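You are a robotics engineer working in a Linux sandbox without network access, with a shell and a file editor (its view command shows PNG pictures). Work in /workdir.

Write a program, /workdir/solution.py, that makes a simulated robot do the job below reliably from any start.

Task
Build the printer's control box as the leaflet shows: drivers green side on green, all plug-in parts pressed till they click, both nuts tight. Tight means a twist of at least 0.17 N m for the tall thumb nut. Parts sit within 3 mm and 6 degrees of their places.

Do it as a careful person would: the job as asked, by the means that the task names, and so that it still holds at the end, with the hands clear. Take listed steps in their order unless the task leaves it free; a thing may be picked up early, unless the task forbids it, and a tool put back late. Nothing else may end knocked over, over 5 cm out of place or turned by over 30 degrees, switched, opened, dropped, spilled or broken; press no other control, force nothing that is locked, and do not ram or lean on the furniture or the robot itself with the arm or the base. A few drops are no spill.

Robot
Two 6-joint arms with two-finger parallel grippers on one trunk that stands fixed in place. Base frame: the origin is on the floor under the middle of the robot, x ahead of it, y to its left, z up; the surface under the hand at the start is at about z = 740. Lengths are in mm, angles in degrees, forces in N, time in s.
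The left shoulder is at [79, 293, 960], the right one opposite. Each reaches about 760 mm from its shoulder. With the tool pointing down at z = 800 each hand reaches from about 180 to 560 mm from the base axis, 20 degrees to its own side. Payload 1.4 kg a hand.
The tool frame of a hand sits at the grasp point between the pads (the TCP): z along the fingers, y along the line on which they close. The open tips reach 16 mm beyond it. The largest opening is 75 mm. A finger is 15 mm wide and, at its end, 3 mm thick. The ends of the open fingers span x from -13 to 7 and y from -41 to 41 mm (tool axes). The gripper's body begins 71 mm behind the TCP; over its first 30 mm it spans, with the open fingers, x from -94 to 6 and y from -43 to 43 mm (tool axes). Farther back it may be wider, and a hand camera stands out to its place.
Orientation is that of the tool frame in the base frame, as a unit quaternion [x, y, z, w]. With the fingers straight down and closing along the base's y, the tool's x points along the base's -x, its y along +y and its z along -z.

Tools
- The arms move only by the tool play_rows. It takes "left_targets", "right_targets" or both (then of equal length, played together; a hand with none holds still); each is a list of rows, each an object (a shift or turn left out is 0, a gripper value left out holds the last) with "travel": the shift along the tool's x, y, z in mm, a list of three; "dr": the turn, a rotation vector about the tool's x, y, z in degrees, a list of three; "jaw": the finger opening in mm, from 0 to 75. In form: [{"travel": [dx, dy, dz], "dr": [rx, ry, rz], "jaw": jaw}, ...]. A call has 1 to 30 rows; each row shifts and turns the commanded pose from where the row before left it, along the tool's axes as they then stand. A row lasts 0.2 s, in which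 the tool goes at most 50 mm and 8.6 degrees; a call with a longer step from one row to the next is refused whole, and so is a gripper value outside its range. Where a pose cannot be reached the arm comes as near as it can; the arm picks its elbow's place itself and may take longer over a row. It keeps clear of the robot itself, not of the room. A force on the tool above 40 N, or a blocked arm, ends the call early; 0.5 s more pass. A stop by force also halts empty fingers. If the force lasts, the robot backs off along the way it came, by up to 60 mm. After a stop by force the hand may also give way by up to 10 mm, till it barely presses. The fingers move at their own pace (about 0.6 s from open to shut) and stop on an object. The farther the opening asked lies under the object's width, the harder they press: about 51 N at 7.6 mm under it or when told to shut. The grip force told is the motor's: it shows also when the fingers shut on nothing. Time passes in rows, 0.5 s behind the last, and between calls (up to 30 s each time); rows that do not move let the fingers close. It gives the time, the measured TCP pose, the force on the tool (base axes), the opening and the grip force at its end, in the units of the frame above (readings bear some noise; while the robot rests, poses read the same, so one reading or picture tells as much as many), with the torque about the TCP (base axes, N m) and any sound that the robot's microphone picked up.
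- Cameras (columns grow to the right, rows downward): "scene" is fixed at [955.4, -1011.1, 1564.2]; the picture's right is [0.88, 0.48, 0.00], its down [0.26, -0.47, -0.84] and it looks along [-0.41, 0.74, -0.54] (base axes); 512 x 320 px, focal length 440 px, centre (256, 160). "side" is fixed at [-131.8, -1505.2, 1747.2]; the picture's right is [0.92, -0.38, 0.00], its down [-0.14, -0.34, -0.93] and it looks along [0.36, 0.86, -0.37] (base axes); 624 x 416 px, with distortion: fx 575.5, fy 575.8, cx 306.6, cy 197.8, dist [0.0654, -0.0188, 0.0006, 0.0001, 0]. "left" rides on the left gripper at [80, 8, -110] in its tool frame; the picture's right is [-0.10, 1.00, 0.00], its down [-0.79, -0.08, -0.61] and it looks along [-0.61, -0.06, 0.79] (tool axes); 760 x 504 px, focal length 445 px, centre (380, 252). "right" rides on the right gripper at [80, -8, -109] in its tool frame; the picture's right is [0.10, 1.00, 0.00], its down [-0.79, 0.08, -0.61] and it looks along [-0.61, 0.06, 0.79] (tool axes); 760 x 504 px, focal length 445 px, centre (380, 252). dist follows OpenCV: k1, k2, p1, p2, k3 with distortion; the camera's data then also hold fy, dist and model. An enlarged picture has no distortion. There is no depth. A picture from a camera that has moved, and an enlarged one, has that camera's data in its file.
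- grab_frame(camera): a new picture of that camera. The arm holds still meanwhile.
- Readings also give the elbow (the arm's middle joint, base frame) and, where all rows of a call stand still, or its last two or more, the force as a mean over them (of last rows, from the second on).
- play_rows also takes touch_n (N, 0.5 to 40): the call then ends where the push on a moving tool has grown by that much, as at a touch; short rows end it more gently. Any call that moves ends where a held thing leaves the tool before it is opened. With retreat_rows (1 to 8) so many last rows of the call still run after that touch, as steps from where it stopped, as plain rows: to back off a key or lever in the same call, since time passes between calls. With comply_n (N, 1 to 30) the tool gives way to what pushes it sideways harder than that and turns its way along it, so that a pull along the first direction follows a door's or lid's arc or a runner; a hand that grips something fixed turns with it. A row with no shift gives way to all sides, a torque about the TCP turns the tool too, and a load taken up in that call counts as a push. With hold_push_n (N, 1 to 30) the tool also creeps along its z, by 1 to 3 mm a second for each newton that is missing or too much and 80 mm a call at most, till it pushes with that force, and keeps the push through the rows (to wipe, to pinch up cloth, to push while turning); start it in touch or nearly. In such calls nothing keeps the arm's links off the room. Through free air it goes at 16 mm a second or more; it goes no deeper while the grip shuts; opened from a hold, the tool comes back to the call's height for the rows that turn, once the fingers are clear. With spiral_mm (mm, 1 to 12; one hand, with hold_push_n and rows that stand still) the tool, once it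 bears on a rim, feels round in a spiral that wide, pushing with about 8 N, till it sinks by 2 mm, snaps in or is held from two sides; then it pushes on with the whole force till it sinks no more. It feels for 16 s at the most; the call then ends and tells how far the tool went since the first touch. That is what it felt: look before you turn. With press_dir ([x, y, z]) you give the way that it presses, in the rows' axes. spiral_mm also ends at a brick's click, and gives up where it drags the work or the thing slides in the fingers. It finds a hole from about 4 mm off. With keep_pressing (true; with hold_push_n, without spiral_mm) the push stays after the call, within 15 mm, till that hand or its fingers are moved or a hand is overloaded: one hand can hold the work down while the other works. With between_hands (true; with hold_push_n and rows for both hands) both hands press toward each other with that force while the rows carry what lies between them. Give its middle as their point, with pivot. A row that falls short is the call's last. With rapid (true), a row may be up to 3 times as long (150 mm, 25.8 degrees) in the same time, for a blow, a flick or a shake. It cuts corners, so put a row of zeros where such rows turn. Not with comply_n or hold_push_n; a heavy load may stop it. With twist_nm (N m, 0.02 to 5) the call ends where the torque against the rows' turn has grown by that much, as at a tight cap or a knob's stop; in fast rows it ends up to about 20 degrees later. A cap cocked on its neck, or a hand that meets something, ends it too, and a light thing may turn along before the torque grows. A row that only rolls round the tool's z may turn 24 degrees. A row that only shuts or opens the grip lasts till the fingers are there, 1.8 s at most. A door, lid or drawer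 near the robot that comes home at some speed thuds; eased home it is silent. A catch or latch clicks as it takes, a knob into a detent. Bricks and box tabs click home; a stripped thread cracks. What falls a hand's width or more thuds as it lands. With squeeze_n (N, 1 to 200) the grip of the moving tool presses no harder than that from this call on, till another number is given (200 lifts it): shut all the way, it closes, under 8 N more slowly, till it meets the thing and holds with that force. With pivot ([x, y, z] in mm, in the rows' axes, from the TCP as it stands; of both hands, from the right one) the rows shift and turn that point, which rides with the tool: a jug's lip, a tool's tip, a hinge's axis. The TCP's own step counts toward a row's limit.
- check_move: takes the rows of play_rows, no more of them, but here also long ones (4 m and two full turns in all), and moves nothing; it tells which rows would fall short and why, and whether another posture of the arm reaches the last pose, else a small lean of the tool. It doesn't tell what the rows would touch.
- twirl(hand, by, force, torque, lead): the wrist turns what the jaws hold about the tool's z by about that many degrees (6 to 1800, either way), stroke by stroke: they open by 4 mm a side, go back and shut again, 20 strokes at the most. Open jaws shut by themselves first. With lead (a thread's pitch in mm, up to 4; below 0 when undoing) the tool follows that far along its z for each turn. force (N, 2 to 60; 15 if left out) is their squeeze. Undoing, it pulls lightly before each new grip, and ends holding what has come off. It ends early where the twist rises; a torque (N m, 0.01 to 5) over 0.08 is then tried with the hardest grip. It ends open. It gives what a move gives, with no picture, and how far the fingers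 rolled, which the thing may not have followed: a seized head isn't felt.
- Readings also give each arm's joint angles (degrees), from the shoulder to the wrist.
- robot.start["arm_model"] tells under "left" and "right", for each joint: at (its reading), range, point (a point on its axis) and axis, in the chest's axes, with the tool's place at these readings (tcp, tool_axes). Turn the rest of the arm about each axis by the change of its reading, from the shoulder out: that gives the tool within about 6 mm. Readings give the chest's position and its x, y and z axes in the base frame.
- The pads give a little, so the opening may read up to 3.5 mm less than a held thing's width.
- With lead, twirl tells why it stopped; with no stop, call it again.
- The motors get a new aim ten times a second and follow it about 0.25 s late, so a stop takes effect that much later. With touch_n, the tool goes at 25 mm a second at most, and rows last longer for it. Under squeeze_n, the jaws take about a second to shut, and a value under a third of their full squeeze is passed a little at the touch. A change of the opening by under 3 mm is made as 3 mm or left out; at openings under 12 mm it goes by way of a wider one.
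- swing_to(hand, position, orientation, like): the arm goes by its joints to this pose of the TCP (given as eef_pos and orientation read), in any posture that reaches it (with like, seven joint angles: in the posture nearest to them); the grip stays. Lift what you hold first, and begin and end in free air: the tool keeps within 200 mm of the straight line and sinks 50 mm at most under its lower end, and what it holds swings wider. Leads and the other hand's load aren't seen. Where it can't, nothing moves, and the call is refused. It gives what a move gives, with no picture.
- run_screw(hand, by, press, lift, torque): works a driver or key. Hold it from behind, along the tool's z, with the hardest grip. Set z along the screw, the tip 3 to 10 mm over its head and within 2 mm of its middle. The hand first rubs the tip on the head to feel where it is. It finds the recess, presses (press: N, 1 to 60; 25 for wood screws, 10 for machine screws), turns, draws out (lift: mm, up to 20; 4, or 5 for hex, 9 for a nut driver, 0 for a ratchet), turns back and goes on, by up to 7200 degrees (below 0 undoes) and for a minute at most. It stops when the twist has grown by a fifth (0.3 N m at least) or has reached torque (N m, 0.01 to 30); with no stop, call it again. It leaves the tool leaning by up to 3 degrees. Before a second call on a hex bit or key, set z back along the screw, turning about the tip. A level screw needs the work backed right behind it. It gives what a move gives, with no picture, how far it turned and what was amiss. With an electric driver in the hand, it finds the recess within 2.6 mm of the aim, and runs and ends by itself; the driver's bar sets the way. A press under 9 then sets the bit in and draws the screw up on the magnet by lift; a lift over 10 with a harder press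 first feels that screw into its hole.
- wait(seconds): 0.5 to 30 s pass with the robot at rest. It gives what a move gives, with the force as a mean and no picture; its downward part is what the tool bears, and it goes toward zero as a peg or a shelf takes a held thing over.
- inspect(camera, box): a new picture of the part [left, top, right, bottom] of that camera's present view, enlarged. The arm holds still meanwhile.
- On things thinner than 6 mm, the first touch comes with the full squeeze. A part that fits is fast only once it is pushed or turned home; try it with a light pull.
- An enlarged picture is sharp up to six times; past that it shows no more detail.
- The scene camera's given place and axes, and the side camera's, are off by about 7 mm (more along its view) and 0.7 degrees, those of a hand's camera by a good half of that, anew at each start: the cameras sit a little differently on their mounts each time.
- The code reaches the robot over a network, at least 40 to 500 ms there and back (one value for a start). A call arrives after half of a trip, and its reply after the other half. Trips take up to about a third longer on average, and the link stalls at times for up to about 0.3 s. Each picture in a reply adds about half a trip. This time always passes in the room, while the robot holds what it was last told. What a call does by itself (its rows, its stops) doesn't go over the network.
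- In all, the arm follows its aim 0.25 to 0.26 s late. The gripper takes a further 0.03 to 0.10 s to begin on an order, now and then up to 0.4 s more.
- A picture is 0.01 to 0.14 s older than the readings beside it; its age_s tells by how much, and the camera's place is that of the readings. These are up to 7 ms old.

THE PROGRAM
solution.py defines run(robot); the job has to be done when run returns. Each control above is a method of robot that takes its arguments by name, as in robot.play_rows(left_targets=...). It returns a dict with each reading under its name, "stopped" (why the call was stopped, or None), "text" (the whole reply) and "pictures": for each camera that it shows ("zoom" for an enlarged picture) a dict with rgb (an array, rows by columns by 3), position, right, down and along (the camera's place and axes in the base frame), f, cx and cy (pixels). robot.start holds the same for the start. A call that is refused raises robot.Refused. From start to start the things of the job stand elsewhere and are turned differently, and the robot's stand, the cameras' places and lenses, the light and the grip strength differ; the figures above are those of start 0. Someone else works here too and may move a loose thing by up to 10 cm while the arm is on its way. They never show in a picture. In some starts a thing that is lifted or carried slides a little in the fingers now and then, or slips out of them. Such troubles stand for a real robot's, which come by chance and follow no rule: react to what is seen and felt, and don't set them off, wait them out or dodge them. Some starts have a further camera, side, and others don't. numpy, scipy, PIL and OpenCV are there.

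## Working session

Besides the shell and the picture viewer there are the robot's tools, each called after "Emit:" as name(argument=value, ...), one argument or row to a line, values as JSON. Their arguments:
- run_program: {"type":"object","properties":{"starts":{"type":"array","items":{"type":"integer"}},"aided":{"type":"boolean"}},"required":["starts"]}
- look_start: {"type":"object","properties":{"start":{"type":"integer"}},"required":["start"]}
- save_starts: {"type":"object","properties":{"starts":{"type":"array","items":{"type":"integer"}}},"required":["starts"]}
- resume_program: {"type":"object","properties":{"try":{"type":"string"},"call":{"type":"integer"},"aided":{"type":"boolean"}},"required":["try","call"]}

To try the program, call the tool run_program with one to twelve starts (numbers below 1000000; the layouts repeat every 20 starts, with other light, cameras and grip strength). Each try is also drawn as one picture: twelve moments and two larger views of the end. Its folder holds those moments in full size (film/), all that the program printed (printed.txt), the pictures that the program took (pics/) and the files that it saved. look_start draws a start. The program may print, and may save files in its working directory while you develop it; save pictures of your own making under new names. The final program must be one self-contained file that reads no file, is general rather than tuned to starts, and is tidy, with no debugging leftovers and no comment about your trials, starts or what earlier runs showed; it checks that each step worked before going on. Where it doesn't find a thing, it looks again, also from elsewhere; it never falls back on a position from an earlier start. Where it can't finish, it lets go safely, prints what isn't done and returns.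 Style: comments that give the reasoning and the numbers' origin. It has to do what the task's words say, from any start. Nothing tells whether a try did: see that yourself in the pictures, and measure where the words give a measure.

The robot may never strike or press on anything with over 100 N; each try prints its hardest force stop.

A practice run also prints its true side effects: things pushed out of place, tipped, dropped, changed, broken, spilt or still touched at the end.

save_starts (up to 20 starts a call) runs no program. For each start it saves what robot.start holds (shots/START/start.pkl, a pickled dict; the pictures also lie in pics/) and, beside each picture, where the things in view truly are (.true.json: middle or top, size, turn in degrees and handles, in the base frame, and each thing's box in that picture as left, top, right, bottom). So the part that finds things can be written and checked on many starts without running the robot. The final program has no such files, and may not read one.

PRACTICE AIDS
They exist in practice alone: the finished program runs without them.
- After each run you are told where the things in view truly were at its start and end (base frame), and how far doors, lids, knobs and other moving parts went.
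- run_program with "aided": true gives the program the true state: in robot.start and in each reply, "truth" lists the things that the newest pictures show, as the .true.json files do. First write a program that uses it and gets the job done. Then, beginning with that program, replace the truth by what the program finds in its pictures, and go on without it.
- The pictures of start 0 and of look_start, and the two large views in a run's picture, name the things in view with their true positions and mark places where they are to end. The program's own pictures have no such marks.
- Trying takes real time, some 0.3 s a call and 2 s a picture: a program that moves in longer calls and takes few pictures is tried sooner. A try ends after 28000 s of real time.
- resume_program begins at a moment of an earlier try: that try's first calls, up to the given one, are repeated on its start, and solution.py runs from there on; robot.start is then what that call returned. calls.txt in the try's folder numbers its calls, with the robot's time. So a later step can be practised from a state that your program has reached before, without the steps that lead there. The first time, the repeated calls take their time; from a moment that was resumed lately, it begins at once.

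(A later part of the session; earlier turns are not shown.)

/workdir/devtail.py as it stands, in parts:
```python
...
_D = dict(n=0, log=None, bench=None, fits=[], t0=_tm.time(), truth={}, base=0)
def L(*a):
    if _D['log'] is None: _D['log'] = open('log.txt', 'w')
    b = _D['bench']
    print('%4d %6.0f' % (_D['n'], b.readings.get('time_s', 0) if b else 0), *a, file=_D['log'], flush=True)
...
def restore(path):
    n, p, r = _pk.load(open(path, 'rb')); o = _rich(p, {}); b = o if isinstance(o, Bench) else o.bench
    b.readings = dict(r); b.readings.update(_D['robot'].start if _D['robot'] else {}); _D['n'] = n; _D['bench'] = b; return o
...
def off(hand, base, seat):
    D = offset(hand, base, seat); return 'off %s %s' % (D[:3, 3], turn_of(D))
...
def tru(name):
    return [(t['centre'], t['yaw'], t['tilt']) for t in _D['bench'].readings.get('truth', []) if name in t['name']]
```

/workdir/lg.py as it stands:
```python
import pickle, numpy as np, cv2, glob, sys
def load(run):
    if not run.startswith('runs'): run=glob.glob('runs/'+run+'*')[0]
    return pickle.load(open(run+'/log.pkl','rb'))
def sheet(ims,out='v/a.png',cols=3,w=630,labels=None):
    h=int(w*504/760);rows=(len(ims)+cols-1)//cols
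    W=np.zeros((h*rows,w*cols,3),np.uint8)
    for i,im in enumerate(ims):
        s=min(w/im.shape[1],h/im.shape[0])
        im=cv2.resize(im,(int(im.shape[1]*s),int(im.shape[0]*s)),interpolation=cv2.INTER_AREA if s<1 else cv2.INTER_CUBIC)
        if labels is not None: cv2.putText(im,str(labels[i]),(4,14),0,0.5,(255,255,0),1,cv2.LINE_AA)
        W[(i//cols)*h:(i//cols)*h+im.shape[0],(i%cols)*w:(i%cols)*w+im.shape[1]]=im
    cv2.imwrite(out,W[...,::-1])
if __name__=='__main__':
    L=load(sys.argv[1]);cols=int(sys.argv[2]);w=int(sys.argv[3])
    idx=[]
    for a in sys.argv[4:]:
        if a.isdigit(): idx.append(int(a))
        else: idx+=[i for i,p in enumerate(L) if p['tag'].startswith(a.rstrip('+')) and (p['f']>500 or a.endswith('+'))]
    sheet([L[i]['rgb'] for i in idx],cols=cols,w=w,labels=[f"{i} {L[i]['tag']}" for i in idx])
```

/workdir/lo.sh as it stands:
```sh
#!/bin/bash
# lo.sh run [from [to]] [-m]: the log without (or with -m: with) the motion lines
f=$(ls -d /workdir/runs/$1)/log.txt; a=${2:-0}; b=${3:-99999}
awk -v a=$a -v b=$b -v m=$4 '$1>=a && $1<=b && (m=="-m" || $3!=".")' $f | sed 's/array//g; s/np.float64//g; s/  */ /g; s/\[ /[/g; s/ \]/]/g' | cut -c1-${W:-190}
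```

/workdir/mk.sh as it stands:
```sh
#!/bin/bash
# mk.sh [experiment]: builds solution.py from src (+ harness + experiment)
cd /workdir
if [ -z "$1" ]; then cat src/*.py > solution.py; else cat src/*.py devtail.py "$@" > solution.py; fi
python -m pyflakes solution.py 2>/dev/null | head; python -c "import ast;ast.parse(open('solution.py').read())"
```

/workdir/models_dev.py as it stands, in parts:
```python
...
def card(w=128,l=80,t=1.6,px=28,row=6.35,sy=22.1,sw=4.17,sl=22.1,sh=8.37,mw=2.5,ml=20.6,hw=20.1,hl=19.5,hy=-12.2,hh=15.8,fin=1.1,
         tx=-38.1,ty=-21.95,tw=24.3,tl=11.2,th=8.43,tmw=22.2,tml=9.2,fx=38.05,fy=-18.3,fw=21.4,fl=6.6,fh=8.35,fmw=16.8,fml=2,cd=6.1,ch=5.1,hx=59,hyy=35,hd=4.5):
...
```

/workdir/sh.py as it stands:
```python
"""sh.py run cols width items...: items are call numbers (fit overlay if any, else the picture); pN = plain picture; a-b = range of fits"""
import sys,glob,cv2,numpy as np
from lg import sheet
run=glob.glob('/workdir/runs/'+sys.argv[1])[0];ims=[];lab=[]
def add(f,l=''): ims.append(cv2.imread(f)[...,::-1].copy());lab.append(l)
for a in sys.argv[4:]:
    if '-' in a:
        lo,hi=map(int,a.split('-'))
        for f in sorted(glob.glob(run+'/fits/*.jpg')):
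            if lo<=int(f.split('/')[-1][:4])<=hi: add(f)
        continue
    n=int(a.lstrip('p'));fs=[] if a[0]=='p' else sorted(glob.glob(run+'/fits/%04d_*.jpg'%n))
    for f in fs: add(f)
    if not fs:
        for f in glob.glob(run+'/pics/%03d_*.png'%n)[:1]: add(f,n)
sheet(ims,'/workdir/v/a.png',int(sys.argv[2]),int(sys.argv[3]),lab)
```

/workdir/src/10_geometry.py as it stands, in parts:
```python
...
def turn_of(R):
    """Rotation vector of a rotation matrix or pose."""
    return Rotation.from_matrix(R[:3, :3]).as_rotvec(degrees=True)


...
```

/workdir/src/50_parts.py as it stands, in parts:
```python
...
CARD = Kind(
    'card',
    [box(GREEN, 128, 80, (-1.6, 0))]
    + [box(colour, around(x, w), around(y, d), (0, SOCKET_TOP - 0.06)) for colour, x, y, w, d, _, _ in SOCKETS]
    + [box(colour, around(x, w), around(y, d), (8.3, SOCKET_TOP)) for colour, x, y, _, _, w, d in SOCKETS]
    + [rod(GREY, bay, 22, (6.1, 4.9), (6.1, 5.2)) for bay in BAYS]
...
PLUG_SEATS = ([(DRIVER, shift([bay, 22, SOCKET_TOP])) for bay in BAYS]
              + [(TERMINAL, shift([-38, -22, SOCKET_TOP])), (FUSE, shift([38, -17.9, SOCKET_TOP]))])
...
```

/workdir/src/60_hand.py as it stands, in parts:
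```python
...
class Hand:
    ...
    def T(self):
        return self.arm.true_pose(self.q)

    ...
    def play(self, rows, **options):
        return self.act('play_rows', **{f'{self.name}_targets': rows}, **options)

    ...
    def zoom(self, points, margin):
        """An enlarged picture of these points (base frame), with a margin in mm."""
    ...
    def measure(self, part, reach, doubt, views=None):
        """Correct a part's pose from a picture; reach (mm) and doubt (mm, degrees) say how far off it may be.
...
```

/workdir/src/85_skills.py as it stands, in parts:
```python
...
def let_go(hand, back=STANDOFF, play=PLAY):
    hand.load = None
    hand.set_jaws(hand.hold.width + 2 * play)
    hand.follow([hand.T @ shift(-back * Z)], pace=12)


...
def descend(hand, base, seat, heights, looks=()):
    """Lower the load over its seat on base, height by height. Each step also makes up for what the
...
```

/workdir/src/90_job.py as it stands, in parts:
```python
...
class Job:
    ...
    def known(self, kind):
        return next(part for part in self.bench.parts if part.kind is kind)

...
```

```bash
cd /workdir; W=220 ./lo.sh 010_start13 0 999 -m | tail -150
```

```text
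 70 148 identify r motor driver OK [229.7 -327.2 751.4] q0.41 a0.76 n726 low 6 vs truth [-1.3 -0.1 1.] yaw -139/-139 tilt 179/180
 71 148 identify r terminal block OK [234. -264.6 751.2] q0.55 a0.70 n174 low 3 vs truth [-2.5 -2.1 -2.2] yaw 165/166 tilt 92/90
 72 148 identify r thumb nut BAD [329.7 -289.7 753.9] q0.14 a0.80 n170 low -14 vs truth [127.9 -489.6 -5.3] yaw 15/52 tilt 49/81
 73 148 identify r thumb nut BAD [378.8 -119.9 753.9] q0.11 a0.38 n185 low -15 vs truth [168. -348.7 -3.] yaw -180/52 tilt 21/81
 74 169 . r 30 d [275.9 -53.2 117.6] at [244.2 -435.9 969.8] F [-1.2 0.6 -0.9] w 75.0 head pan, tilt: [4.1, 66.6]
 75 170 . r 1 d [0 0 0] at [244.2 -435.9 969.7] F [-0.9 -0.3 -0.1] w 75.0 head pan, tilt: [4.1, 66.6]
 76 174 . l 21 d [-221.1 41.3 -57.3] at [434.4 239.7 974.7] F [-0.3 0.4 0.1] w 75.0 head pan, tilt: [4.1, 66.6]
 78 174 identify l hood OK [375.5 418.2 766.] q0.62 a0.93 n569 low 3 vs truth [4.5 3.1 -1.8] yaw 41/-138 tilt 1/0
 79 174 identify l thumb nut OK [232.6 400. 753.9] q0.51 a0.95 n248 low -9 vs truth [-2.3 10. -11.] yaw -104/-109 tilt 89/92
 80 182 . l 21 d [214.5 -68.8 57.] at [242.9 445.5 972.9] F [0.1 -0.2 -0.5] w 75.0 head pan, tilt: [4.1, 66.6]
 81 184 . r 5 d [-32.9 27.4 -13.2] at [280.7 -411.6 981.9] F [-0.9 1.7 -0.1] w 75.0 head pan, tilt: [4.1, 66.6]
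 83 184 identify r fuse BAD [484.4 -434.6 750.4] q0.14 a0.45 n70 low 5 vs truth [278.2 -316.8 4.6] yaw -115/1 tilt 54/90
 84 184 identify r fuse BAD [494.5 -458.9 750.4] q0.15 a0.30 n81 low -12 vs truth [283.7 -324.8 -7.8] yaw 112/1 tilt 48/90
 85 188 . r 5 d [30.4 -26.9 14.6] at [248.5 -435.9 969.9] F [1.6 0.3 0.3] w 75.0 head pan, tilt: [4.1, 66.6]
 86 193 . l 23 d [-227.7 -3.9 -21.7] at [379. 203.6 985.6] F [-0.2 0.2 0.2] w 75.0 head pan, tilt: [4.1, 66.6]
 88 193 identify l thumb nut BAD [588.7 74. 753.9] q0.10 a0.67 n188 low -9 vs truth [378. -132.4 -1.] yaw 19/52 tilt 56/81
 89 193 identify l thumb nut BAD [688.9 104.9 753.9] q0.25 a0.89 n154 low -7 vs truth [489.5 -101.1 1.] yaw 150/52 tilt 53/81
 90 193 identify l thumb nut OK [577.1 -37.8 753.9] q0.32 a0.41 n186 low 4 vs truth [378.5 -257.9 15.6] yaw -124/52 tilt 32/81
 91 200 . l 11 d [178.6 -124.8 86.4] at [340.4 437.2 964.2] F [-0.4 -0.1 0.2] w 75.0 head pan, tilt: [4.1, 66.6]
 93 205 . l 21 d [70.8 -58. -13.4] at [239.2 445.7 972.7] F [-1.2 -0.5 -0.3] w 75.0 head pan, tilt: [4.1, 66.6]
 94 210 . r 19 d [-124.9 -65.5 -33.5] at [404.7 -413.4 990.1] F [-0.8 0.2 -0.3] w 75.0 head pan, tilt: [4.1, 66.6]
 96 215 . r 19 d [120.4 75.2 34.1] at [248.9 -439.2 969.7] F [0.1 0. 0.1] w 75.0 head pan, tilt: [4.1, 66.6]
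 97 218 . l 15 d [51.2 -315.9 -24.3] at [188.2 130.2 982.2] F [-1.2 1.8 -0.1] w 75.0 head pan, tilt: [4.1, 66.6]
 99 218 identify l fuse OK [199.4 -122.4 750.4] q0.72 a0.96 n136 low -5 vs truth [-3. -5. -5.4] yaw 180/1 tilt 88/90
 100 222 . l 12 d [-198.4 -191.6 64.6] at [450.7 2.2 974.2] F [-1.2 0.2 -0.3] w 75.0 head pan, tilt: [4.1, 66.6]
 102 227 . l 18 d [26.7 468. -61.7] at [236.2 437.9 968.4] F [1.2 0.4 -0.5] w 75.0 head pan, tilt: [4.1, 66.6]
 103 232 . r 21 d [-171.2 71.4 -44.2] at [353. -257.9 976.8] F [-0.7 -0.5 -0.4] w 75.0 head pan, tilt: [4.1, 66.6]
 105 237 . r 21 d [173.7 -57.3 45.2] at [254. -439.4 969.3] F [-0.6 0.4 0.3] w 75.0 head pan, tilt: [4.1, 66.6]
 106 241 . l 17 d [-122.1 56.1 -7.8] at [377.5 425.8 962.7] F [0.5 -0.8 0.1] w 75.0 head pan, tilt: [4.1, 66.6]
 108 248 . l 29 d [-66.8 -54.5 -23.2] at [443.7 336.5 964.2] F [1. 0.4 0.] w 75.0 head pan, tilt: [4.1, 66.6]
 109 248 == checkpoint 109 surveyed
 109 248 stage 1.9782568773214617 0 1.9782568773214617 None [385.2 108.9 741.1] 32.52393614838278
 109 248 == checkpoint 109 staged
 109 248 pick 0.9866123209442194 0.12370442640930883 right [421.7 -129.9 757.9] w20 pad[0. -12. 9.] a-15
 110 253 . l 12 d [142.1 166.6 -45.4] at [243.1 438.5 968.] F [-0.3 -0.4 0.5] w 75.0 head pan, tilt: [4.1, 66.6]
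 111 257 . r 15 d [-214. 236.7 164.1] at [408.3 -139. 817.9] F [-0.5 -1.2 -0.1] w 75.0 head pan, tilt: [4.1, 66.6]
 112 258 . r 1 d [0 0 0] [28.1] at [408.2 -138.6 818.] F [-1.3 -1.7 0.3] w 28.5 head pan, tilt: [4.1, 66.6]
 113 259 . r 2 d [1.7 -2.8 -0.1] at [407.4 -142.5 816.6] F [0.7 0.3 -0.3] w 28.5 head pan, tilt: [4.1, 66.6]
 114 260 . r 2 d [-1.5 -0.2 -1.] at [407.5 -142.4 817.3] F [0.3 0.7 -0.5] w 28.5 head pan, tilt: [4.1, 66.6]
 115 260 measure r card OK q0.42 a0.86 n635 moved(tool) [2.2 -1.1 0.7] [0.4 -0.3 0.2] vs truth [1.9 -1.1 -0.2] yaw -47/-46 tilt 9/8
 116 262 . r 3 d [1.1 -0.7 21.4] at [409.2 -141.4 799.6] F [0.3 0.6 1.1] w 28.5 head pan, tilt: [4.1, 66.6]
 117 263 . r 2 d [1. 0.4 3.6] at [408.3 -140.8 795.8] F [0.4 0.2 0.2] w 28.5 head pan, tilt: [4.1, 66.6]
 118 263 measure r card OK q0.39 a0.83 n596 moved(tool) [0.3 1. 0.7] [0. 0.1 -0.] vs truth [1.1 -0.4 -0.9] yaw -47/-46 tilt 9/8
 119 264 . r 2 d [0.4 0.9 15.4] at [408.5 -139. 781.] F [0. 0. 0.5] w 28.5 head pan, tilt: [4.1, 66.6]
 120 264 measure r card OK q0.39 a0.80 n569 moved(tool) [-0.2 0.9 0.5] [-0.1 -0.1 -0.2] vs truth [0.6 0.4 -1.3] yaw -47/-46 tilt 9/8
 121 266 . r 2 d [-0.3 1.2 5.9] at [408.7 -137.4 774.8] F [-0.3 -0.2 0.] w 28.5 head pan, tilt: [4.1, 66.6]
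 122 267 . r 2 d [0.1 0.5 3.6] at [409.1 -136.3 771.3] F [-0.8 -0.3 -0.2] w 28.5 head pan, tilt: [4.1, 66.6]
 123 268 . r 1 d [0 0 0] [0.0] at [409.4 -136.4 771.3] F [1.1 -0.2 4.1] w 19.0 head pan, tilt: [4.1, 66.6]
 124 270 . r 4 d [-2.9 1. -24.7] at [410. -135.5 794.3] F [0.8 -1.1 -0.7] w 19.0 head pan, tilt: [4.1, 66.6]
 125 271 . r 4 d [-9. 3. -72.9] at [408.2 -134.2 866.] F [0.5 -0.3 -1.] w 19.0 head pan, tilt: [4.1, 66.6]
 126 271 measure r card OK q0.39 a0.80 n540 moved(tool) [-0. 0.2 -0.3] [0.1 -0. 0.1] vs truth [1.8 0.5 0.1] yaw -47/-46 tilt 9/9
 126 271 == checkpoint 126 card held
 127 277 . r 21 d [-193.1 65.3 67.1] at [391.6 94.8 842.1] F [-0.3 -0.7 0.] w 19.0 head pan, tilt: [4.1, 66.6]
 128 278 . r 3 d [-0.2 1. 16.2] at [388.4 99.5 825.3] F [1.5 1.5 0.6] w 19.0 head pan, tilt: [4.1, 66.6]
 129 278 measure r card OK q0.46 a0.87 n535 moved(tool) [0.1 -0.1 -0.] [-0. 0. -0.] vs truth [-0.1 1.5 3.7] yaw 33/33 tilt 0/2
 130 278 measure r case OK q0.33 a0.78 n309 moved(tool) [1.9 -0.9 -2.1] [-0. -0.2 -0.1] vs truth [-1.3 2.6 4.2] yaw 33/33 tilt 0/0
 131 280 . r 3 d [8. -0.6 16.] at [389.7 96.9 808.4] F [0.4 0.3 0.2] w 19.0 head pan, tilt: [4.1, 66.6]
 132 280 measure r card OK q0.46 a0.87 n535 moved(tool) [0.1 -0. -0.2] [-0. 0.1 0.] vs truth [1.2 0.9 3.] yaw 33/33 tilt 0/1
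 133 280 measure r case OK q0.37 a0.86 n334 moved(tool) [2.6 -0.5 -0.2] [-0.1 -0.3 0.1] vs truth [0.4 0.8 3.7] yaw 33/33 tilt 0/0
 134 283 . r 3 d [6.1 -1.4 10.] at [392. 92.8 792.5] F [1.6 2.1 -1.2] w 19.0 head pan, tilt: [4.1, 66.6]
 134 283 20 off [-1.5 -1. 15.2] [-0. 0.2 0.2]
 135 284 . r 2 d [-0.9 -1.3 1.5] at [394.2 97.2 794.2] F [-1.6 -0.9 -0.8] w 19.0 head pan, tilt: [4.1, 66.6]
 135 284 14 off [2.9 1.6 17.] [0.2 -0.6 0.2]
 136 285 . r 2 d [3.3 2.7 6.3] at [390.9 92.2 785.5] F [-0.2 0.3 -0.8] w 19.0 head pan, tilt: [4.1, 66.6]
 137 285 measure r card OK q0.46 a0.89 n535 moved(tool) [0.1 0. -0.2] [0.1 -0.1 0.] vs truth [0.3 1.1 3.3] yaw 33/33 tilt 1/1
 138 285 measure r case OK q0.43 a0.85 n375 moved(tool) [-0.1 0.3 -0.1] [0.1 -0.1 0.2] vs truth [0.2 0.7 3.9] yaw 32/33 tilt 0/0
 138 285 10 off [-2.6 -1.2 8.2] [-0.1 0.4 0.1]
 139 287 . r 2 d [-1.3 -2.3 0.5] at [392. 94.8 785.5] F [0.8 1. -0.4] w 19.0 head pan, tilt: [4.1, 66.6]
 139 287 8 off [0. 0.4 8.2] [0. -0.2 -0.2]
 140 288 . r 2 d [0.9 -0.1 2.] at [393.2 96. 786.6] F [-1.1 -1.2 -0.8] w 19.0 head pan, tilt: [4.1, 66.6]
 140 288 6 off [1.7 0.9 9.4] [0.2 -0.2 -0.]
 141 289 . r 2 d [2.4 1.5 5.9] at [392.3 94.2 779.3] F [-0.3 0. -0.7] w 19.0 head pan, tilt: [4.1, 66.6]
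 141 289 3 off [-0.1 -0.2 2.] [0.1 -0.1 -0.2]
 142 290 . r 2 d [0.2 -0.2 2.] at [392.1 94.1 778.3] F [-0.6 0.3 0.4] w 19.0 head pan, tilt: [4.1, 66.6]
 142 290 0 off [-0.4 -0.2 1.] [0.1 -0.1 0.3]
 143 291 . r 2 d [0.5 -0.4 3.] at [392.4 95.5 778.] F [-2.6 -2.6 3.2] w 19.0 head pan, tilt: [4.1, 66.6]
 143 291 -2 off [0.4 0.7 0.6] [-0.1 0.3 0.3]
 144 292 . r 1 d [0 0 0] [28.1] at [392.9 95.2 775.8] F [-0.5 -1.4 -0.3] w 28.0 head pan, tilt: [4.1, 66.6]
 145 294 . r 5 d [1.1 -0.5 -44.9] at [399.1 85.5 813.3] F [-0.3 -0.1 -0.3] w 28.0 head pan, tilt: [4.1, 66.6]
 146 295 . r 1 d [0 0 0] [75.0] at [399.8 86. 815.1] F [-1.3 -1.7 0.1] w 75.0 head pan, tilt: [4.1, 66.6]
 147 298 . r 9 d [33.2 22.4 -106.5] at [399.7 17.7 907.7] F [1.6 2.7 0.4] w 75.0 head pan, tilt: [4.1, 66.6]
 148 298 measure r card OK q0.53 a0.93 n657 moved(tool) [-0.5 -2.4 -1.] [0.1 -1.1 0.1] vs truth [2.1 1.9 3.9] yaw 33/33 tilt 1/0
 149 298 measure r case OK q0.46 a0.80 n506 moved(tool) [-1.3 -2. -1.] [-0.2 -0.3 -0.1] vs truth [2. 2. 5.2] yaw 33/33 tilt 1/0
 149 298 == checkpoint 149 card placed
 149 298 pick 11.744847409883139 1.7315312826980673 right [277.1 -297.1 757.1] w20 pad[-0.3 -0. 0.4] a+150
 150 312 . r 30 d [174.2 -84.8 17.] at [303.1 -189.4 866.4] F [1.1 1.9 0.2] w 75.0 head pan, tilt: [4.1, 66.6]
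 151 315 . r 14 d [1.1 -82.8 66.1] at [267.3 -269. 811.3] F [0.2 -0.1 0.2] w 75.0 head pan, tilt: [4.1, 66.6]
 152 316 . r 1 d [0 0 0] [28.3] at [267.1 -269. 810.7] F [-0.1 0. 0.3] w 28.2 head pan, tilt: [4.1, 66.6]
 153 318 . r 2 d [-4.7 -0.9 2.] at [268.4 -273.9 810.9] F [-0.6 -0.6 0.] w 28.2 head pan, tilt: [4.1, 66.6]
 154 318 measure r motor driver OK q0.46 a0.75 n672 moved(tool) [-3.4 0.8 1.6] [0. -0.5 0.] vs truth [1.6 -3.1 0.3] yaw 117/117 tilt 179/180
 155 319 . r 3 d [-2.6 0.6 22.] at [274.5 -286.7 795.3] F [-0.9 0.3 0.2] w 28.2 head pan, tilt: [4.1, 66.6]
 156 320 . r 2 d [1.7 0.7 1.3] at [273.7 -285.9 793.1] F [-0.1 -0.1 0.2] w 28.2 head pan, tilt: [4.1, 66.6]
 157 320 measure r motor driver OK q0.47 a0.75 n725 moved(tool) [1.1 0.2 -0.6] [0.2 -0. 0.2] vs truth [1.2 -1.9 0.3] yaw 117/117 tilt 179/180
 158 322 . r 2 d [1.1 1.3 14.1] at [279. -289.9 779.9] F [-0.7 0.5 0.3] w 28.2 head pan, tilt: [4.1, 66.6]
 159 323 . r 2 d [-0.8 -1.5 -0.3] at [277.9 -292.1 779.4] F [0.3 1.2 -0.7] w 28.2 head pan, tilt: [4.1, 66.6]
 160 323 measure r motor driver OK q0.46 a0.71 n719 moved(tool) [-0.8 -0.4 0.3] [-0. -0.1 0.1] vs truth [1.2 -2.8 0.4] yaw 117/117 tilt 179/180
 161 325 . r 2 d [-0.3 -0. 3.8] at [278.5 -294.6 776.9] F [0.3 0.3 0.4] w 28.2 head pan, tilt: [4.1, 66.6]
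 162 326 . r 2 d [0.6 0.5 0.4] at [278.5 -294.6 776.8] F [-0.1 -0.5 1.] w 28.2 head pan, tilt: [4.1, 66.6]
 163 327 . r 2 d [0.5 0.5 0.3] at [278.8 -295.3 776.2] F [-0.7 -0.1 0.4] w 28.2 head pan, tilt: [4.1, 66.6]
 164 328 . r 2 d [1. 0.5 3.3] at [280. -295. 772.5] F [0. 0.7 -0.8] w 28.2 head pan, tilt: [4.1, 66.6]
 165 329 . r 2 d [-0.8 -0.6 -0.] at [279.2 -294.8 772.9] F [-0.1 0.2 0.] w 28.2 head pan, tilt: [4.1, 66.6]
 166 330 . r 1 d [0 0 0] [0.0] at [279.5 -295.6 772.9] F [0.4 0.6 0.6] w 19.5 head pan, tilt: [4.1, 66.6]
 167 331 . r 4 d [-12.6 0.9 -21.1] at [280. -295.6 796.3] F [-0.5 0.7 -0.2] w 19.5 head pan, tilt: [4.1, 66.6]
 168 333 . r 3 d [-33.2 2.7 -55.3] at [280.1 -295.8 860.9] F [-0.3 0.2 -0.3] w 19.5 head pan, tilt: [4.1, 66.6]
 169 333 measure r motor driver OK q0.35 a0.69 n666 moved(tool) [-0.3 0.2 0.5] [-0.5 -0.2 -0.4] vs truth [2.1 -3.5 0.3] yaw 117/117 tilt 180/180
 169 333 holding w20 pad[0.6 -0.2 0.1] a+150 finish inf onward 10.139713638648702
 169 333 pass 12.160563925694499 w13 pad[0. 0. 12.] a+0 [448.8 -32.5 943.1] [-14.3 89.1 -43.1]
 170 337 . r 17 d [207.5 225.1 8.1] at [448.5 -26.9 938.5] F [0.2 -0.7 -1.] w 19.5 head pan, tilt: [4.1, 66.6]
 171 337 measure r motor driver OK q0.41 a0.84 n638 moved(tool) [0.2 -0.1 -0.3] [0.4 0.1 0.3] vs truth [2.6 1.3 1.7] yaw -39/-36 tilt 86/87
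 172 344 . l 30 d [-213.4 -121.7 196.9] at [400.8 111.5 953.6] F [-0.5 0.6 -0.1] w 75.0 head pan, tilt: [4.1, 66.6]
 173 347 . l 9 d [5.2 7.2 72.9] at [432.1 45.7 949.8] F [-1.6 0.3 0.9] w 75.0 head pan, tilt: [4.1, 66.6]
 174 348 . l 1 d [0 0 0] [20.95] at [432.3 45.2 950.5] F [-0.5 0.2 0.6] w 20.5 head pan, tilt: [4.1, 66.6]
 175 349 . l 2 d [2.5 -0.3 3.2] at [434.6 42.2 951.2] F [-1.2 -0.6 0.8] w 20.5 head pan, tilt: [4.1, 66.6]
 176 349 measure l motor driver OK q0.46 a0.79 n644 moved(tool) [-3.1 0.3 1.7] [-1.4 0.2 0.4] vs truth [-0.2 -0.8 2.] yaw -28/-36 tilt 88/87
 177 351 . l 3 d [-3.9 -1.5 22.5] at [433.6 19. 947.] F [0.1 0.6 0.8] w 20.5 head pan, tilt: [4.1, 66.6]
 178 352 . l 2 d [0.9 1.9 -0.4] at [435.2 19.1 949.1] F [-0.6 1. -0.3] w 20.5 head pan, tilt: [4.1, 66.6]
 179 352 measure l motor driver OK q0.48 a0.85 n610 moved(tool) [-0.1 -0. 0.4] [0.4 0.3 -0.3] vs truth [-0.3 -1.2 2.] yaw -30/-36 tilt 87/87
 180 353 . l 2 d [-1.7 0.1 14.9] at [435.5 4.6 951.1] F [-0.8 0.5 0.6] w 20.5 head pan, tilt: [4.1, 66.6]
 181 354 . l 2 d [0.5 -2.1 0.6] at [436.5 4.4 947.6] F [0.2 0.1 -1.] w 20.5 head pan, tilt: [4.1, 66.6]
 182 354 measure l motor driver OK q0.53 a0.86 n488 moved(tool) [-0.1 0.5 -0.1] [-0.2 0.1 0.1] vs truth [-0.3 -1.2 2.6] yaw -29/-36 tilt 88/87
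 183 356 . l 2 d [-0.9 1.9 5.1] at [436.7 -1. 949.3] F [0. 0. 0.3] w 20.5 head pan, tilt: [4.1, 66.6]
 184 357 . l 2 d [-0.3 0.1 3.8] at [438.1 -4.8 951.1] F [0.2 0.5 1.4] w 20.5 head pan, tilt: [4.1, 66.6]
 185 358 . l 2 d [-1. -1.8 -0.2] at [436.8 -5. 948.9] F [0. -0.7 1.4] w 20.5 head pan, tilt: [4.1, 66.6]
 186 359 . l 1 d [0 0 0] [0.0] at [436.9 -5.2 948.7] F [-0.3 1.8 1.3] w 12.0 head pan, tilt: [4.1, 66.6]
 187 360 . r 1 d [0 0 0] [28.3] at [448.9 -26.8 938.4] F [-1.9 0.7 -0.1] w 28.5 head pan, tilt: [4.1, 66.6]
 188 362 . r 6 d [-1.8 -0.6 -59.6] at [456. -80.5 962.7] F [0.6 0.1 0.1] w 28.5 head pan, tilt: [4.1, 66.6]
 189 367 . r 21 d [-53.6 -333.5 -186.2] at [250.9 -435.2 967.8] F [-0.5 -0.4 0.3] w 28.5 head pan, tilt: [4.1, 66.6]
 190 367 measure l motor driver OK q0.53 a0.85 n529 moved(tool) [-0.4 -0.5 0.4] [0.1 -0.2 0.3] vs truth [-0.7 -1.6 2.] yaw -32/-37 tilt 87/87
 190 367 holding w13 pad[-0.1 0.1 12.] a+0 finish 0.020950818556386284 onward 20.01331612718507
 190 367 == checkpoint 190 driver held
 191 372 . l 23 d [69. -96.4 -6.3] at [344.1 91.5 835.6] F [-0.3 0.1 0.1] w 12.0 head pan, tilt: [4.1, 66.6]
 192 374 . l 3 d [0.9 0.8 12.8] at [344.9 93.2 822.5] F [-0.5 0.3 0.6] w 12.0 head pan, tilt: [4.1, 66.6]
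 192 374 30 off [-0.1 1. 29.7] [0.2 0.2 0.]
 193 375 . l 2 d [-0.5 -0.4 7.7] at [345.6 92.2 815.4] F [-0.3 -1. 0.9] w 12.0 head pan, tilt: [4.1, 66.6]
 194 375 measure l motor driver OK q0.53 a0.86 n490 moved(tool) [0.1 0. -0.2] [-0.2 -0.5 0.] vs truth [-0.7 2.1 -1.] yaw 33/33 tilt 1/1
 195 375 measure l card OK q0.49 a0.67 n1224 moved(tool) [1.3 -3.3 6.6] [0.8 -0.4 -0.3] vs truth [-1.4 1.4 -2.7] yaw 33/33 tilt 1/0
 195 375 22 off [2.9 -1.6 29.] [-0.1 -0.9 -0.1]
 196 378 . l 3 d [1.8 -3.5 13.] at [342.4 94.5 801.1] F [0.6 -0.1 1.4] w 12.0 head pan, tilt: [4.1, 66.6]
 196 378 16 off [1.3 2.3 14.9] [0.2 -0.5 0.]
 197 379 . l 2 d [-2.1 -1.5 2.9] at [342. 93.1 797.6] F [-0.3 -0.2 0.4] w 12.0 head pan, tilt: [4.1, 66.6]
 198 379 measure l motor driver OK q0.53 a0.89 n490 moved(tool) [-0.2 -0. 0.3] [-0.1 -0. -0.1] vs truth [-1. 2. -0.8] yaw 33/33 tilt 1/0
 199 379 measure l card OK q0.48 a0.64 n892 moved(tool) [-0.2 -0.1 -0.3] [0.1 -0.2 0.] vs truth [-1.5 1.2 -2.4] yaw 33/33 tilt 1/0
 199 379 12 off [0.1 1.3 10.8] [0.3 -0.2 0.2]
 200 381 . l 2 d [-1.1 -0.2 1.3] at [342.6 91.5 796.7] F [-0.4 0.4 0.3] w 12.0 head pan, tilt: [4.1, 66.6]
 200 381 9.5 off [-0.2 -0.4 9.9] [-0. -0.3 0.1]
 201 382 . l 2 d [0.5 0.1 1.9] at [341.6 91.9 794.9] F [0.1 0.9 0.3] w 12.0 head pan, tilt: [4.1, 66.6]
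 202 382 measure l motor driver OK q0.52 a0.89 n528 moved(tool) [0.1 0. -0.2] [0.1 0. 0.1] vs truth [-1.5 1.7 -1.3] yaw 33/33 tilt 1/0
 203 382 measure l card OK q0.50 a0.64 n814 moved(tool) [0.3 0. 0.6] [0.1 -0. -0.] vs truth [-1.6 1.4 -3.1] yaw 33/33 tilt 1/0
 203 382 8 off [-1.1 0.1 8.9] [-0.1 0.2 0.1]
 203 382 == checkpoint 203 driver over
```

```bash
cd /workdir; cat > ex/i1.py <<'EOF'
def run(robot):
    _D['robot']=robot
    job=restore('/workdir/runs/010_start13/ck/203.pkl');bench=job.bench
    hand=bench.hands[0];card=job.known(CARD);seat=PLUG_SEATS[0][1]
    L(off(hand,card,seat))
    r=hand.play([{}]*3,hold_push_n=25,spiral_mm=3)
    print(r['text'][:3000]);print(list(r))
    L(off(hand,card,seat))
    descend(hand,card,seat,())
    near = hand.zoom(hand.load.corners, 8)
    hand.measure(hand.load, 3, (2, 3), [near])
    hand.measure(card, 4, ((4, 4, 3), (1, 1, 2)), [hand.zoom(card.corners, 8), near])
    L(off(hand,card,seat))
    r=hand.play([{}]*3)
    L(off(hand,card,seat))
    part=hand.load
    let_go(hand)
    bench.built=[]
    hand.measure(part,3,(2,3));hand.measure(card,4,(3,2))
    D=inv(card.T@seat)@part.T;print(D[:3,3],turn_of(D),tru('driver'),tru('controller'))
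EOF
./mk.sh ex/i1.py; ls runs; tail -3 runs/010_start13/calls.txt
```

```text
002_start0
003_start0
004_start0
005_start19
005_start3
006_start19
007_start19
008_start15
008_start17
008_start19
008_start2
009_start0
009_start1
009_start12
009_start5
010_start0
010_start13
201 382.3 s play_rows
202 382.4 s inspect
203 383.0 s inspect
```

Emit:
resume_program(
  try="010_start13",
  call=203,
  aided=true,
)

```text
start 13: the program ran to its end; ended at 407 s after 8 calls; force stops 0; side effects: none; picture: runs/011_start13/film.png
truly, at the start (base frame, mm): controller case middle [391.0, 101.0, 754.0], turned 33.0 degrees; controller card middle [419.0, -131.0, 757.0], turned -46.0 degrees; fan hood middle [371.0, 417.0, 768.0], turned -138.0 degrees; motor driver middle [235.0, -318.0, 757.0], turned -139.0 degrees; motor driver middle [278.0, -297.0, 757.0], turned 117.0 degrees; motor driver middle [174.0, -211.0, 748.0], turned 149.0 degrees; motor driver middle [330.0, -292.0, 758.0], turned -91.0 degrees; flat fuse middle [206.0, -121.0, 746.0], turned 1.0 degrees; terminal block middle [234.0, -269.0, 751.0], turned 166.0 degrees; tall thumb nut middle [204.0, 214.0, 750.0], turned 52.0 degrees; tall thumb nut middle [223.0, 396.0, 753.0], turned -109.0 degrees; circuit parts board middle [310.0, -180.0, 747.0], turned -90.0 degrees; fan hood board middle [314.0, 406.0, 743.0], turned -82.0 degrees; control box leaflet middle [643.0, 130.0, 873.0], turned -92.0 degrees
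truly, at the end (base frame, mm): controller case middle [391.0, 101.0, 754.0], turned 33.0 degrees; controller card middle [389.0, 105.0, 761.0], turned 33.0 degrees; fan hood middle [371.0, 417.0, 768.0], turned -138.0 degrees; motor driver middle [235.0, -318.0, 757.0], turned -139.0 degrees; motor driver middle [341.0, 100.0, 769.0], turned 32.0 degrees; motor driver middle [174.0, -211.0, 748.0], turned 149.0 degrees; motor driver middle [330.0, -292.0, 758.0], turned -91.0 degrees; flat fuse middle [206.0, -121.0, 746.0], turned 1.0 degrees; terminal block middle [234.0, -269.0, 751.0], turned 166.0 degrees; tall thumb nut middle [204.0, 214.0, 750.0], turned 52.0 degrees; tall thumb nut middle [223.0, 396.0, 753.0], turned -109.0 degrees; control box leaflet middle [643.0, 130.0, 873.0], turned -92.0 degrees; circuit parts board middle [310.0, -180.0, 747.0], turned -90.0 degrees; orange t-shirt middle [511.0, -472.0, 776.0], its own corners (two of the hem, then the upper outer ends) [[516.0, -551.0, 745.0], [507.0, -479.0, 745.0], [609.0, -422.0, 745.0], [434.0, -527.0, 745.0]], the middle of its top edge [534.0, -388.0, 749.0], 21% lying open; fan hood board middle [314.0, 406.0, 743.0], turned -82.0 degrees; laundry bin middle [520.0, -475.0, 782.0], turned 0.0 degrees
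time_s: 400.7
left_eef_pos: [342.1, 90.2, 786.5]
left_orientation: [0.476, 0.879, 0.016, 0.0]
left_contact_force: [-0.7, -0.1, 6.2]
left_mean force: [0.06, -0.19, 8.38]
left_ft_torque: [-0.02, 0.03, 0.03]
left_grip_width: 12.0
left_grasp_force: 52.1
left_joint angles: [39.6, 38.7, 0.0, 98.7, 43.0, 91.8, -17.2]
left_elbow: [203.0, 181.8, 1165.9]
right_eef_pos: [251.0, -435.4, 968.1]
right_orientation: [0.032, 0.999, -0.008, -0.004]
right_contact_force: [0.0, -0.1, -0.2]
right_mean force: [0.4, -0.16, 0.09]
right_ft_torque: [0.04, 0.02, 0.0]
right_grip_width: 28.5
right_grasp_force: 0.1
right_joint angles: [-29.8, 0.2, 0.0, 107.2, 72.6, 91.0, -26.1]
right_elbow: [77.8, -310.2, 1224.0]
left joints allow a turn about the tool's z of: [100.0, -140.0]
the left tool went since the first touch: [0.9, 0.1, 0.0]
chest position: [-0.2, 0.0, 960.1]
chest axes: [[1.0, 0.0, 0.0001], [0.0, 1.0, 0.0], [-0.0001, 0.0, 1.0]]
head pan, tilt: [4.1, 66.6]
['stopped', 'text', 'time_s', 'left_eef_pos', 'left_orientation', 'left_contact_force', 'left_mean force', 'left_ft_torque', 'left_grip_width', 'left_grasp_force', 'left_joint angles', 'left_elbow', 'right_eef_pos', 'right_orientation', 'right_contact_force', 'right_mean force', 'right_ft_torque', 'right_grip_width', 'right_grasp_force', 'right_joint angles', 'right_elbow', "left joints allow a turn about the tool's z of", 'the left tool went since the first touch', 'chest position', 'chest axes', 'head pan, tilt', 'truth', 'pictures']
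[-0.2  0.3  1.2] [ 0.2  0.  -1.1] [([235.0, -318.0, 757.0], -139.0, 180), ([341.0, 100.0, 769.0], 32.0, 0), ([174.0, -211.0, 748.0], 149.0, 96), ([330.0, -292.0, 758.0], -91.0, 96)] [([391.0, 101.0, 754.0], 33.0, 0), ([389.0, 105.0, 761.0], 33.0, 0)]
```

```bash
cd /workdir; W=260 ./lo.sh 011_start13 0 999 -m; ls runs/011_start13/fits runs/011_start13/pics; python sh.py 011_start13 2 700 204-212
```

```text
 203 383 off [-1.1 0.1 8.9] [-0.1 0.2 0.1]
 204 401 . l 3 d [0 0 0] {'hold_push_n': 25, 'spiral_mm': 3} at [342.1 90.2 786.5] F [-0.7 -0.1 6.2] w 12.0 the left tool went since the first touch: [0.9, 0.1, 0.0] | head pan, tilt: [4.1, 66.6]
 204 401 off [-1.7 -0.8 0.7] [1.4 0.8 0.]
 205 401 measure l motor driver OK q0.52 a0.89 n505 moved(tool) [-0. 0. 0.] [-0.2 0.1 0.1] vs truth [-2.6 0.5 -2.5] yaw 33/34 tilt 3/2
 206 401 measure l card OK q0.50 a0.66 n878 moved(tool) [-1.2 -2.1 0.3] [-0.2 -0.1 0.2] vs truth [-2.8 -0.7 -3.4] yaw 33/33 tilt 1/0
 206 401 off [0.3 0.2 1.2] [1.6 0.8 0.2]
 207 404 . l 3 d [0 0 0] at [342.1 90.2 786.5] F [0.8 -0.2 7.1] w 12.0 head pan, tilt: [4.1, 66.6]
 207 404 off [0.3 0.2 1.2] [1.6 0.8 0.2]
 208 405 . l 1 d [0 0 0] [20.95] at [346.4 85.4 783.4] F [-0.2 0.2 0.8] w 21.0 head pan, tilt: [4.1, 66.6]
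 209 406 . l 5 d [-0.2 2.2 -45.1] at [346.4 84.3 825.3] F [-0.9 -0.6 -0.4] w 21.0 head pan, tilt: [4.1, 66.6]
 210 406 measure l motor driver OK q0.47 a0.86 n542 moved(tool) [0.4 -0.2 -1.1] [-0.8 -1.2 1.1] vs truth [-1.9 0.7 -1.4] yaw 32/32 tilt 1/0
 211 406 measure l card OK q0.45 a0.65 n603 moved(tool) [0.3 0.4 -1.1] [0. 0.2 -0.2] vs truth [-2.5 -0.2 -2.3] yaw 33/33 tilt 1/0
runs/011_start13/fits:
0205_motor_driver.jpg
0206_card.jpg
0210_motor_driver.jpg
0211_card.jpg

runs/011_start13/pics:
240_zoom.json
240_zoom.png
243_zoom.json
243_zoom.png
244_zoom.json
244_zoom.png
248_zoom.json
248_zoom.png
249_zoom.json
249_zoom.png
```

View /workdir/v/a.png

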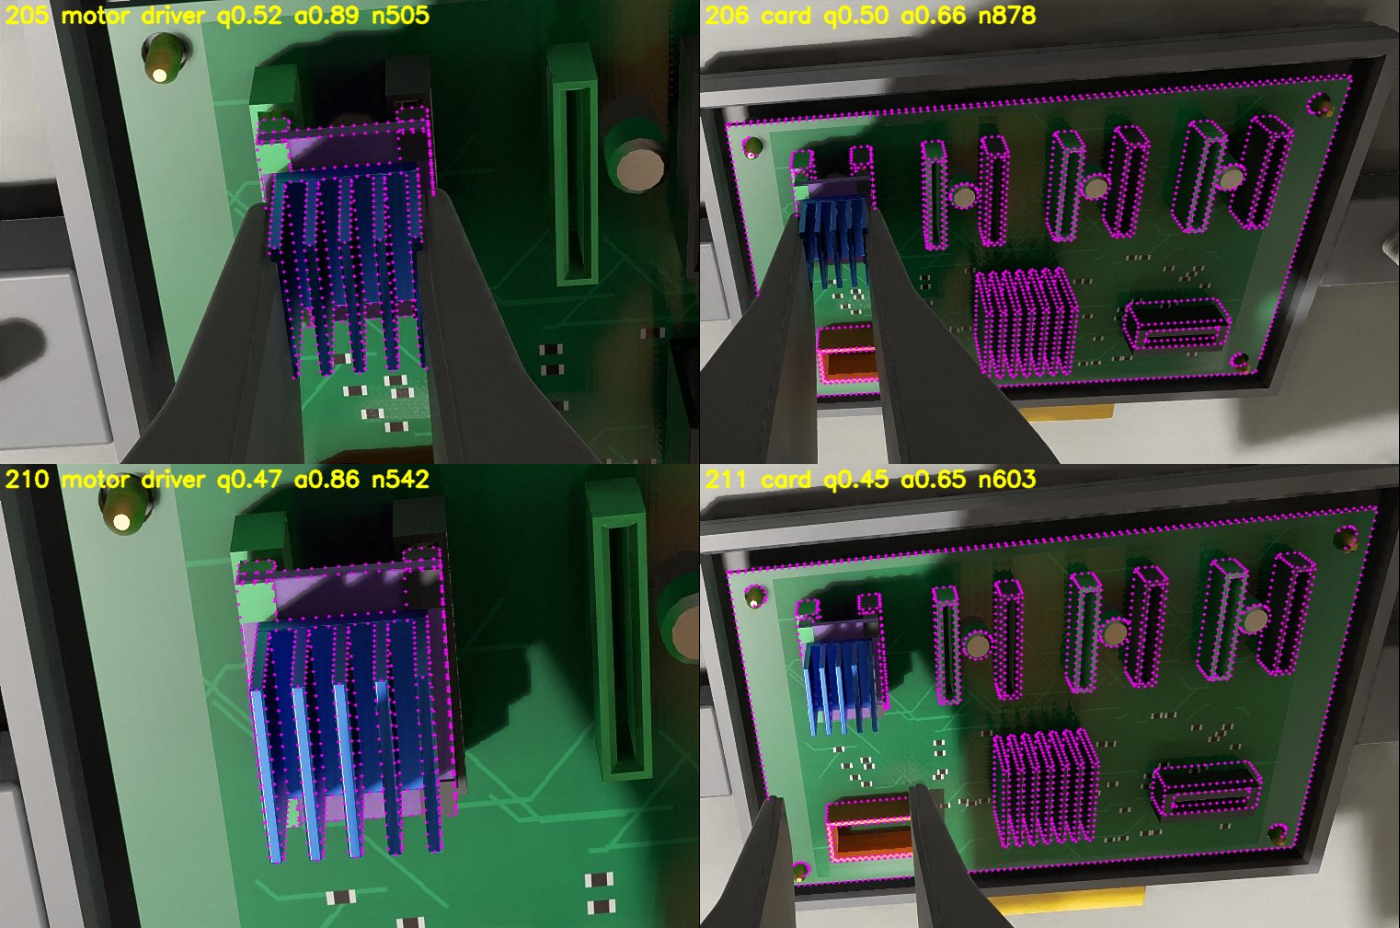

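```bash
cd /workdir; cat > ex/i1.py <<'EOF'
def run(robot):
    _D['robot']=robot
    job=restore('/workdir/runs/010_start13/ck/203.pkl');bench=job.bench
    hand=bench.hands[0];card=job.known(CARD);seat=PLUG_SEATS[0][1]
    L(off(hand,card,seat))
    for n in (3,6,10,15,20,25,30):
        r=hand.play([{}]*5,hold_push_n=n)
        L(off(hand,card,seat),r['left_mean force'])
    near = hand.zoom(hand.load.corners, 8)
    hand.measure(hand.load, 3, (2, 3), [near])
    hand.measure(card, 4, ((4, 4, 3), (1, 1, 2)), [hand.zoom(card.corners, 8), near])
    L(off(hand,card,seat))
    r=hand.play([{}]*3)
    L(off(hand,card,seat))
    r=hand.play([{'travel':[0,0,-.1]},{},{}])
    L(off(hand,card,seat))
    r=hand.play([{}]*5,hold_push_n=2)
    L(off(hand,card,seat))
    r=hand.play([{}]*5,comply_n=1)
    L(off(hand,card,seat))
    part=hand.load
    let_go(hand)
    bench.built=[]
    hand.measure(part,3,(2,3));hand.measure(card,4,(3,2))
    D=inv(card.T@seat)@part.T;print(D[:3,3],turn_of(D),tru('driver'),tru('controller'))
EOF
./mk.sh ex/i1.py
```

```text
(no output)
```

Emit:
resume_program(
  try="010_start13",
  call=203,
  aided=true,
)

```text
start 13: the program ran to its end; ended at 406 s after 17 calls; force stops 0; side effects: none; picture: runs/012_start13/film.png
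truly, at the start (base frame, mm): controller case middle [391.0, 101.0, 754.0], turned 33.0 degrees; controller card middle [419.0, -131.0, 757.0], turned -46.0 degrees; fan hood middle [371.0, 417.0, 768.0], turned -138.0 degrees; motor driver middle [235.0, -318.0, 757.0], turned -139.0 degrees; motor driver middle [278.0, -297.0, 757.0], turned 117.0 degrees; motor driver middle [174.0, -211.0, 748.0], turned 149.0 degrees; motor driver middle [330.0, -292.0, 758.0], turned -91.0 degrees; flat fuse middle [206.0, -121.0, 746.0], turned 1.0 degrees; terminal block middle [234.0, -269.0, 751.0], turned 166.0 degrees; tall thumb nut middle [204.0, 214.0, 750.0], turned 52.0 degrees; tall thumb nut middle [223.0, 396.0, 753.0], turned -109.0 degrees; circuit parts board middle [310.0, -180.0, 747.0], turned -90.0 degrees; fan hood board middle [314.0, 406.0, 743.0], turned -82.0 degrees; control box leaflet middle [643.0, 130.0, 873.0], turned -92.0 degrees
truly, at the end (base frame, mm): controller case middle [391.0, 101.0, 754.0], turned 33.0 degrees; controller card middle [389.0, 105.0, 761.0], turned 33.0 degrees; fan hood middle [371.0, 417.0, 768.0], turned -138.0 degrees; motor driver middle [235.0, -318.0, 757.0], turned -139.0 degrees; motor driver middle [342.0, 100.0, 768.0], turned 33.0 degrees; motor driver middle [174.0, -211.0, 748.0], turned 149.0 degrees; motor driver middle [330.0, -292.0, 758.0], turned -91.0 degrees; flat fuse middle [206.0, -121.0, 746.0], turned 1.0 degrees; terminal block middle [234.0, -269.0, 751.0], turned 166.0 degrees; tall thumb nut middle [204.0, 214.0, 750.0], turned 52.0 degrees; tall thumb nut middle [223.0, 396.0, 753.0], turned -109.0 degrees; control box leaflet middle [643.0, 130.0, 873.0], turned -92.0 degrees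; circuit parts board middle [310.0, -180.0, 747.0], turned -90.0 degrees; fan hood board middle [314.0, 406.0, 743.0], turned -82.0 degrees; orange t-shirt middle [511.0, -472.0, 776.0], its own corners (two of the hem, then the upper outer ends) [[516.0, -551.0, 745.0], [507.0, -479.0, 745.0], [609.0, -422.0, 745.0], [434.0, -527.0, 745.0]], the middle of its top edge [534.0, -388.0, 749.0], 21% lying open; laundry bin middle [520.0, -475.0, 782.0], turned 0.0 degrees
[0.  0.4 0.8] [ 0.3 -0.3  0. ] [([235.0, -318.0, 757.0], -139.0, 180), ([342.0, 100.0, 768.0], 33.0, 0), ([174.0, -211.0, 748.0], 149.0, 96), ([330.0, -292.0, 758.0], -91.0, 96)] [([391.0, 101.0, 754.0], 33.0, 0), ([389.0, 105.0, 761.0], 33.0, 0)]
```

```bash
cd /workdir; W=260 ./lo.sh 012_start13 0 999 -m
```

```text
 203 383 off [-1.1 0.1 8.9] [-0.1 0.2 0.1]
 204 385 . l 5 d [0 0 0] {'hold_push_n': 3} at [342.6 91.8 789.2] F [-0.2 -0.1 -0.2] w 12.0 head pan, tilt: [4.1, 66.6]
 204 385 off [-0.3 -0.4 3.2] [-0.1 0.2 0.2] [-0.25, -0.16, 0.31]
 205 386 . l 5 d [0 0 0] {'hold_push_n': 6} at [342.2 91.6 787.] F [0. 0.6 5.6] w 12.0 head pan, tilt: [4.1, 66.6]
 205 386 off [-0.7 -0.2 1.] [0. 0.2 0.1] [0.08, 0.1, 5.9]
 206 388 . l 5 d [0 0 0] {'hold_push_n': 10} at [341.8 91.8 786.7] F [0.5 -0.9 10.2] w 12.0 head pan, tilt: [4.1, 66.6]
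 206 388 off [-0.9 0.2 0.8] [0.1 0.2 0.1] [0.24, -0.6, 10.07]
 207 390 . l 5 d [0 0 0] {'hold_push_n': 15} at [342.1 92.2 785.1] F [0.5 -2.2 15.8] w 12.0 head pan, tilt: [4.1, 66.6] | heard: snap
 207 390 off [-0.5 0.4 -0.8] [0.1 0.3 0.1] [0.2, -0.92, 13.59]
 208 391 . l 5 d [0 0 0] {'hold_push_n': 20} at [342.1 92.5 784.6] F [0.3 -2.3 19.] w 12.0 head pan, tilt: [4.1, 66.6]
 208 391 off [-0.2 0.7 -1.3] [0.2 0.1 0.2] [0.09, -1.69, 18.98]
 209 393 . l 5 d [0 0 0] {'hold_push_n': 25} at [341.6 92.8 783.6] F [1. -1.9 24.4] w 12.0 head pan, tilt: [4.1, 66.6]
 209 393 off [-0.5 1.3 -2.3] [0.4 0.3 0.1] [0.35, -2.13, 24.18]
 210 394 . l 5 d [0 0 0] {'hold_push_n': 30} at [339.9 94.2 781.9] F [-0.6 -3. 29.5] w 12.0 head pan, tilt: [4.1, 66.6]
 210 394 off [-1.3 3.7 -3.9] [1.1 0.5 0.2] [-0.35, -2.09, 28.25]
 211 394 measure l motor driver OK q0.51 a0.88 n504 moved(tool) [0.1 0. -0.1] [-0.2 0.4 0.] vs truth [-4.8 4.6 -6.] yaw 33/33 tilt 2/0
 212 394 measure l card OK q0.51 a0.69 n791 moved(tool) [3.5 -1.2 4.6] [0.2 0.6 -0.1] vs truth [-4.7 3.8 -7.5] yaw 33/33 tilt 2/0
 212 394 off [0. 0.3 0.4] [0.9 0. 0.1]
 213 398 . l 3 d [0 0 0] at [339.9 94.2 781.9] F [-0.5 -2.2 30.4] w 12.0 head pan, tilt: [4.1, 66.6]
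 213 398 off [0. 0.3 0.4] [0.9 0. 0.1]
 214 399 . l 3 d [0. 0. -0.1] at [340. 94.2 782.3] F [0.1 -3. 29.6] w 12.0 head pan, tilt: [4.1, 66.6]
 214 399 off [0.1 0.1 0.7] [0.7 -0.1 -0.]
 215 401 . l 5 d [0 0 0] {'hold_push_n': 2} at [342.2 91.8 786.5] F [1.5 -1.1 4.6] w 12.0 head pan, tilt: [4.1, 66.6]
 215 401 off [0.8 -3.4 4.8] [-0.1 -0.4 -0.1]
 216 402 . l 5 d [0 0 0] {'comply_n': 1} at [342.2 91.9 786.8] F [1.2 -0.3 0.8] w 12.0 head pan, tilt: [4.1, 66.6]
 216 402 off [0.8 -3.3 5.1] [-0.1 -0.4 -0.1]
 217 404 . l 1 d [0 0 0] [20.95] at [342. 91.7 786.8] F [-0.2 -0.1 -1.2] w 21.0 head pan, tilt: [4.1, 66.6]
 218 405 . l 5 d [-0.2 2.2 -45.1] at [342.6 92.5 830.3] F [-0.3 -0.3 -0.9] w 21.0 head pan, tilt: [4.1, 66.6]
 219 405 measure l motor driver OK q0.50 a0.87 n662 moved(tool) [0. 0.3 -0.5] [-0.1 -0.2 0.1] vs truth [-1.8 2.2 -0.8] yaw 33/33 tilt 1/0
 220 405 measure l card OK q0.46 a0.69 n590 moved(tool) [-3.8 1.1 -5.2] [-0.3 -0.6 0.1] vs truth [-1.6 1.2 -2.4] yaw 33/33 tilt 1/0
```

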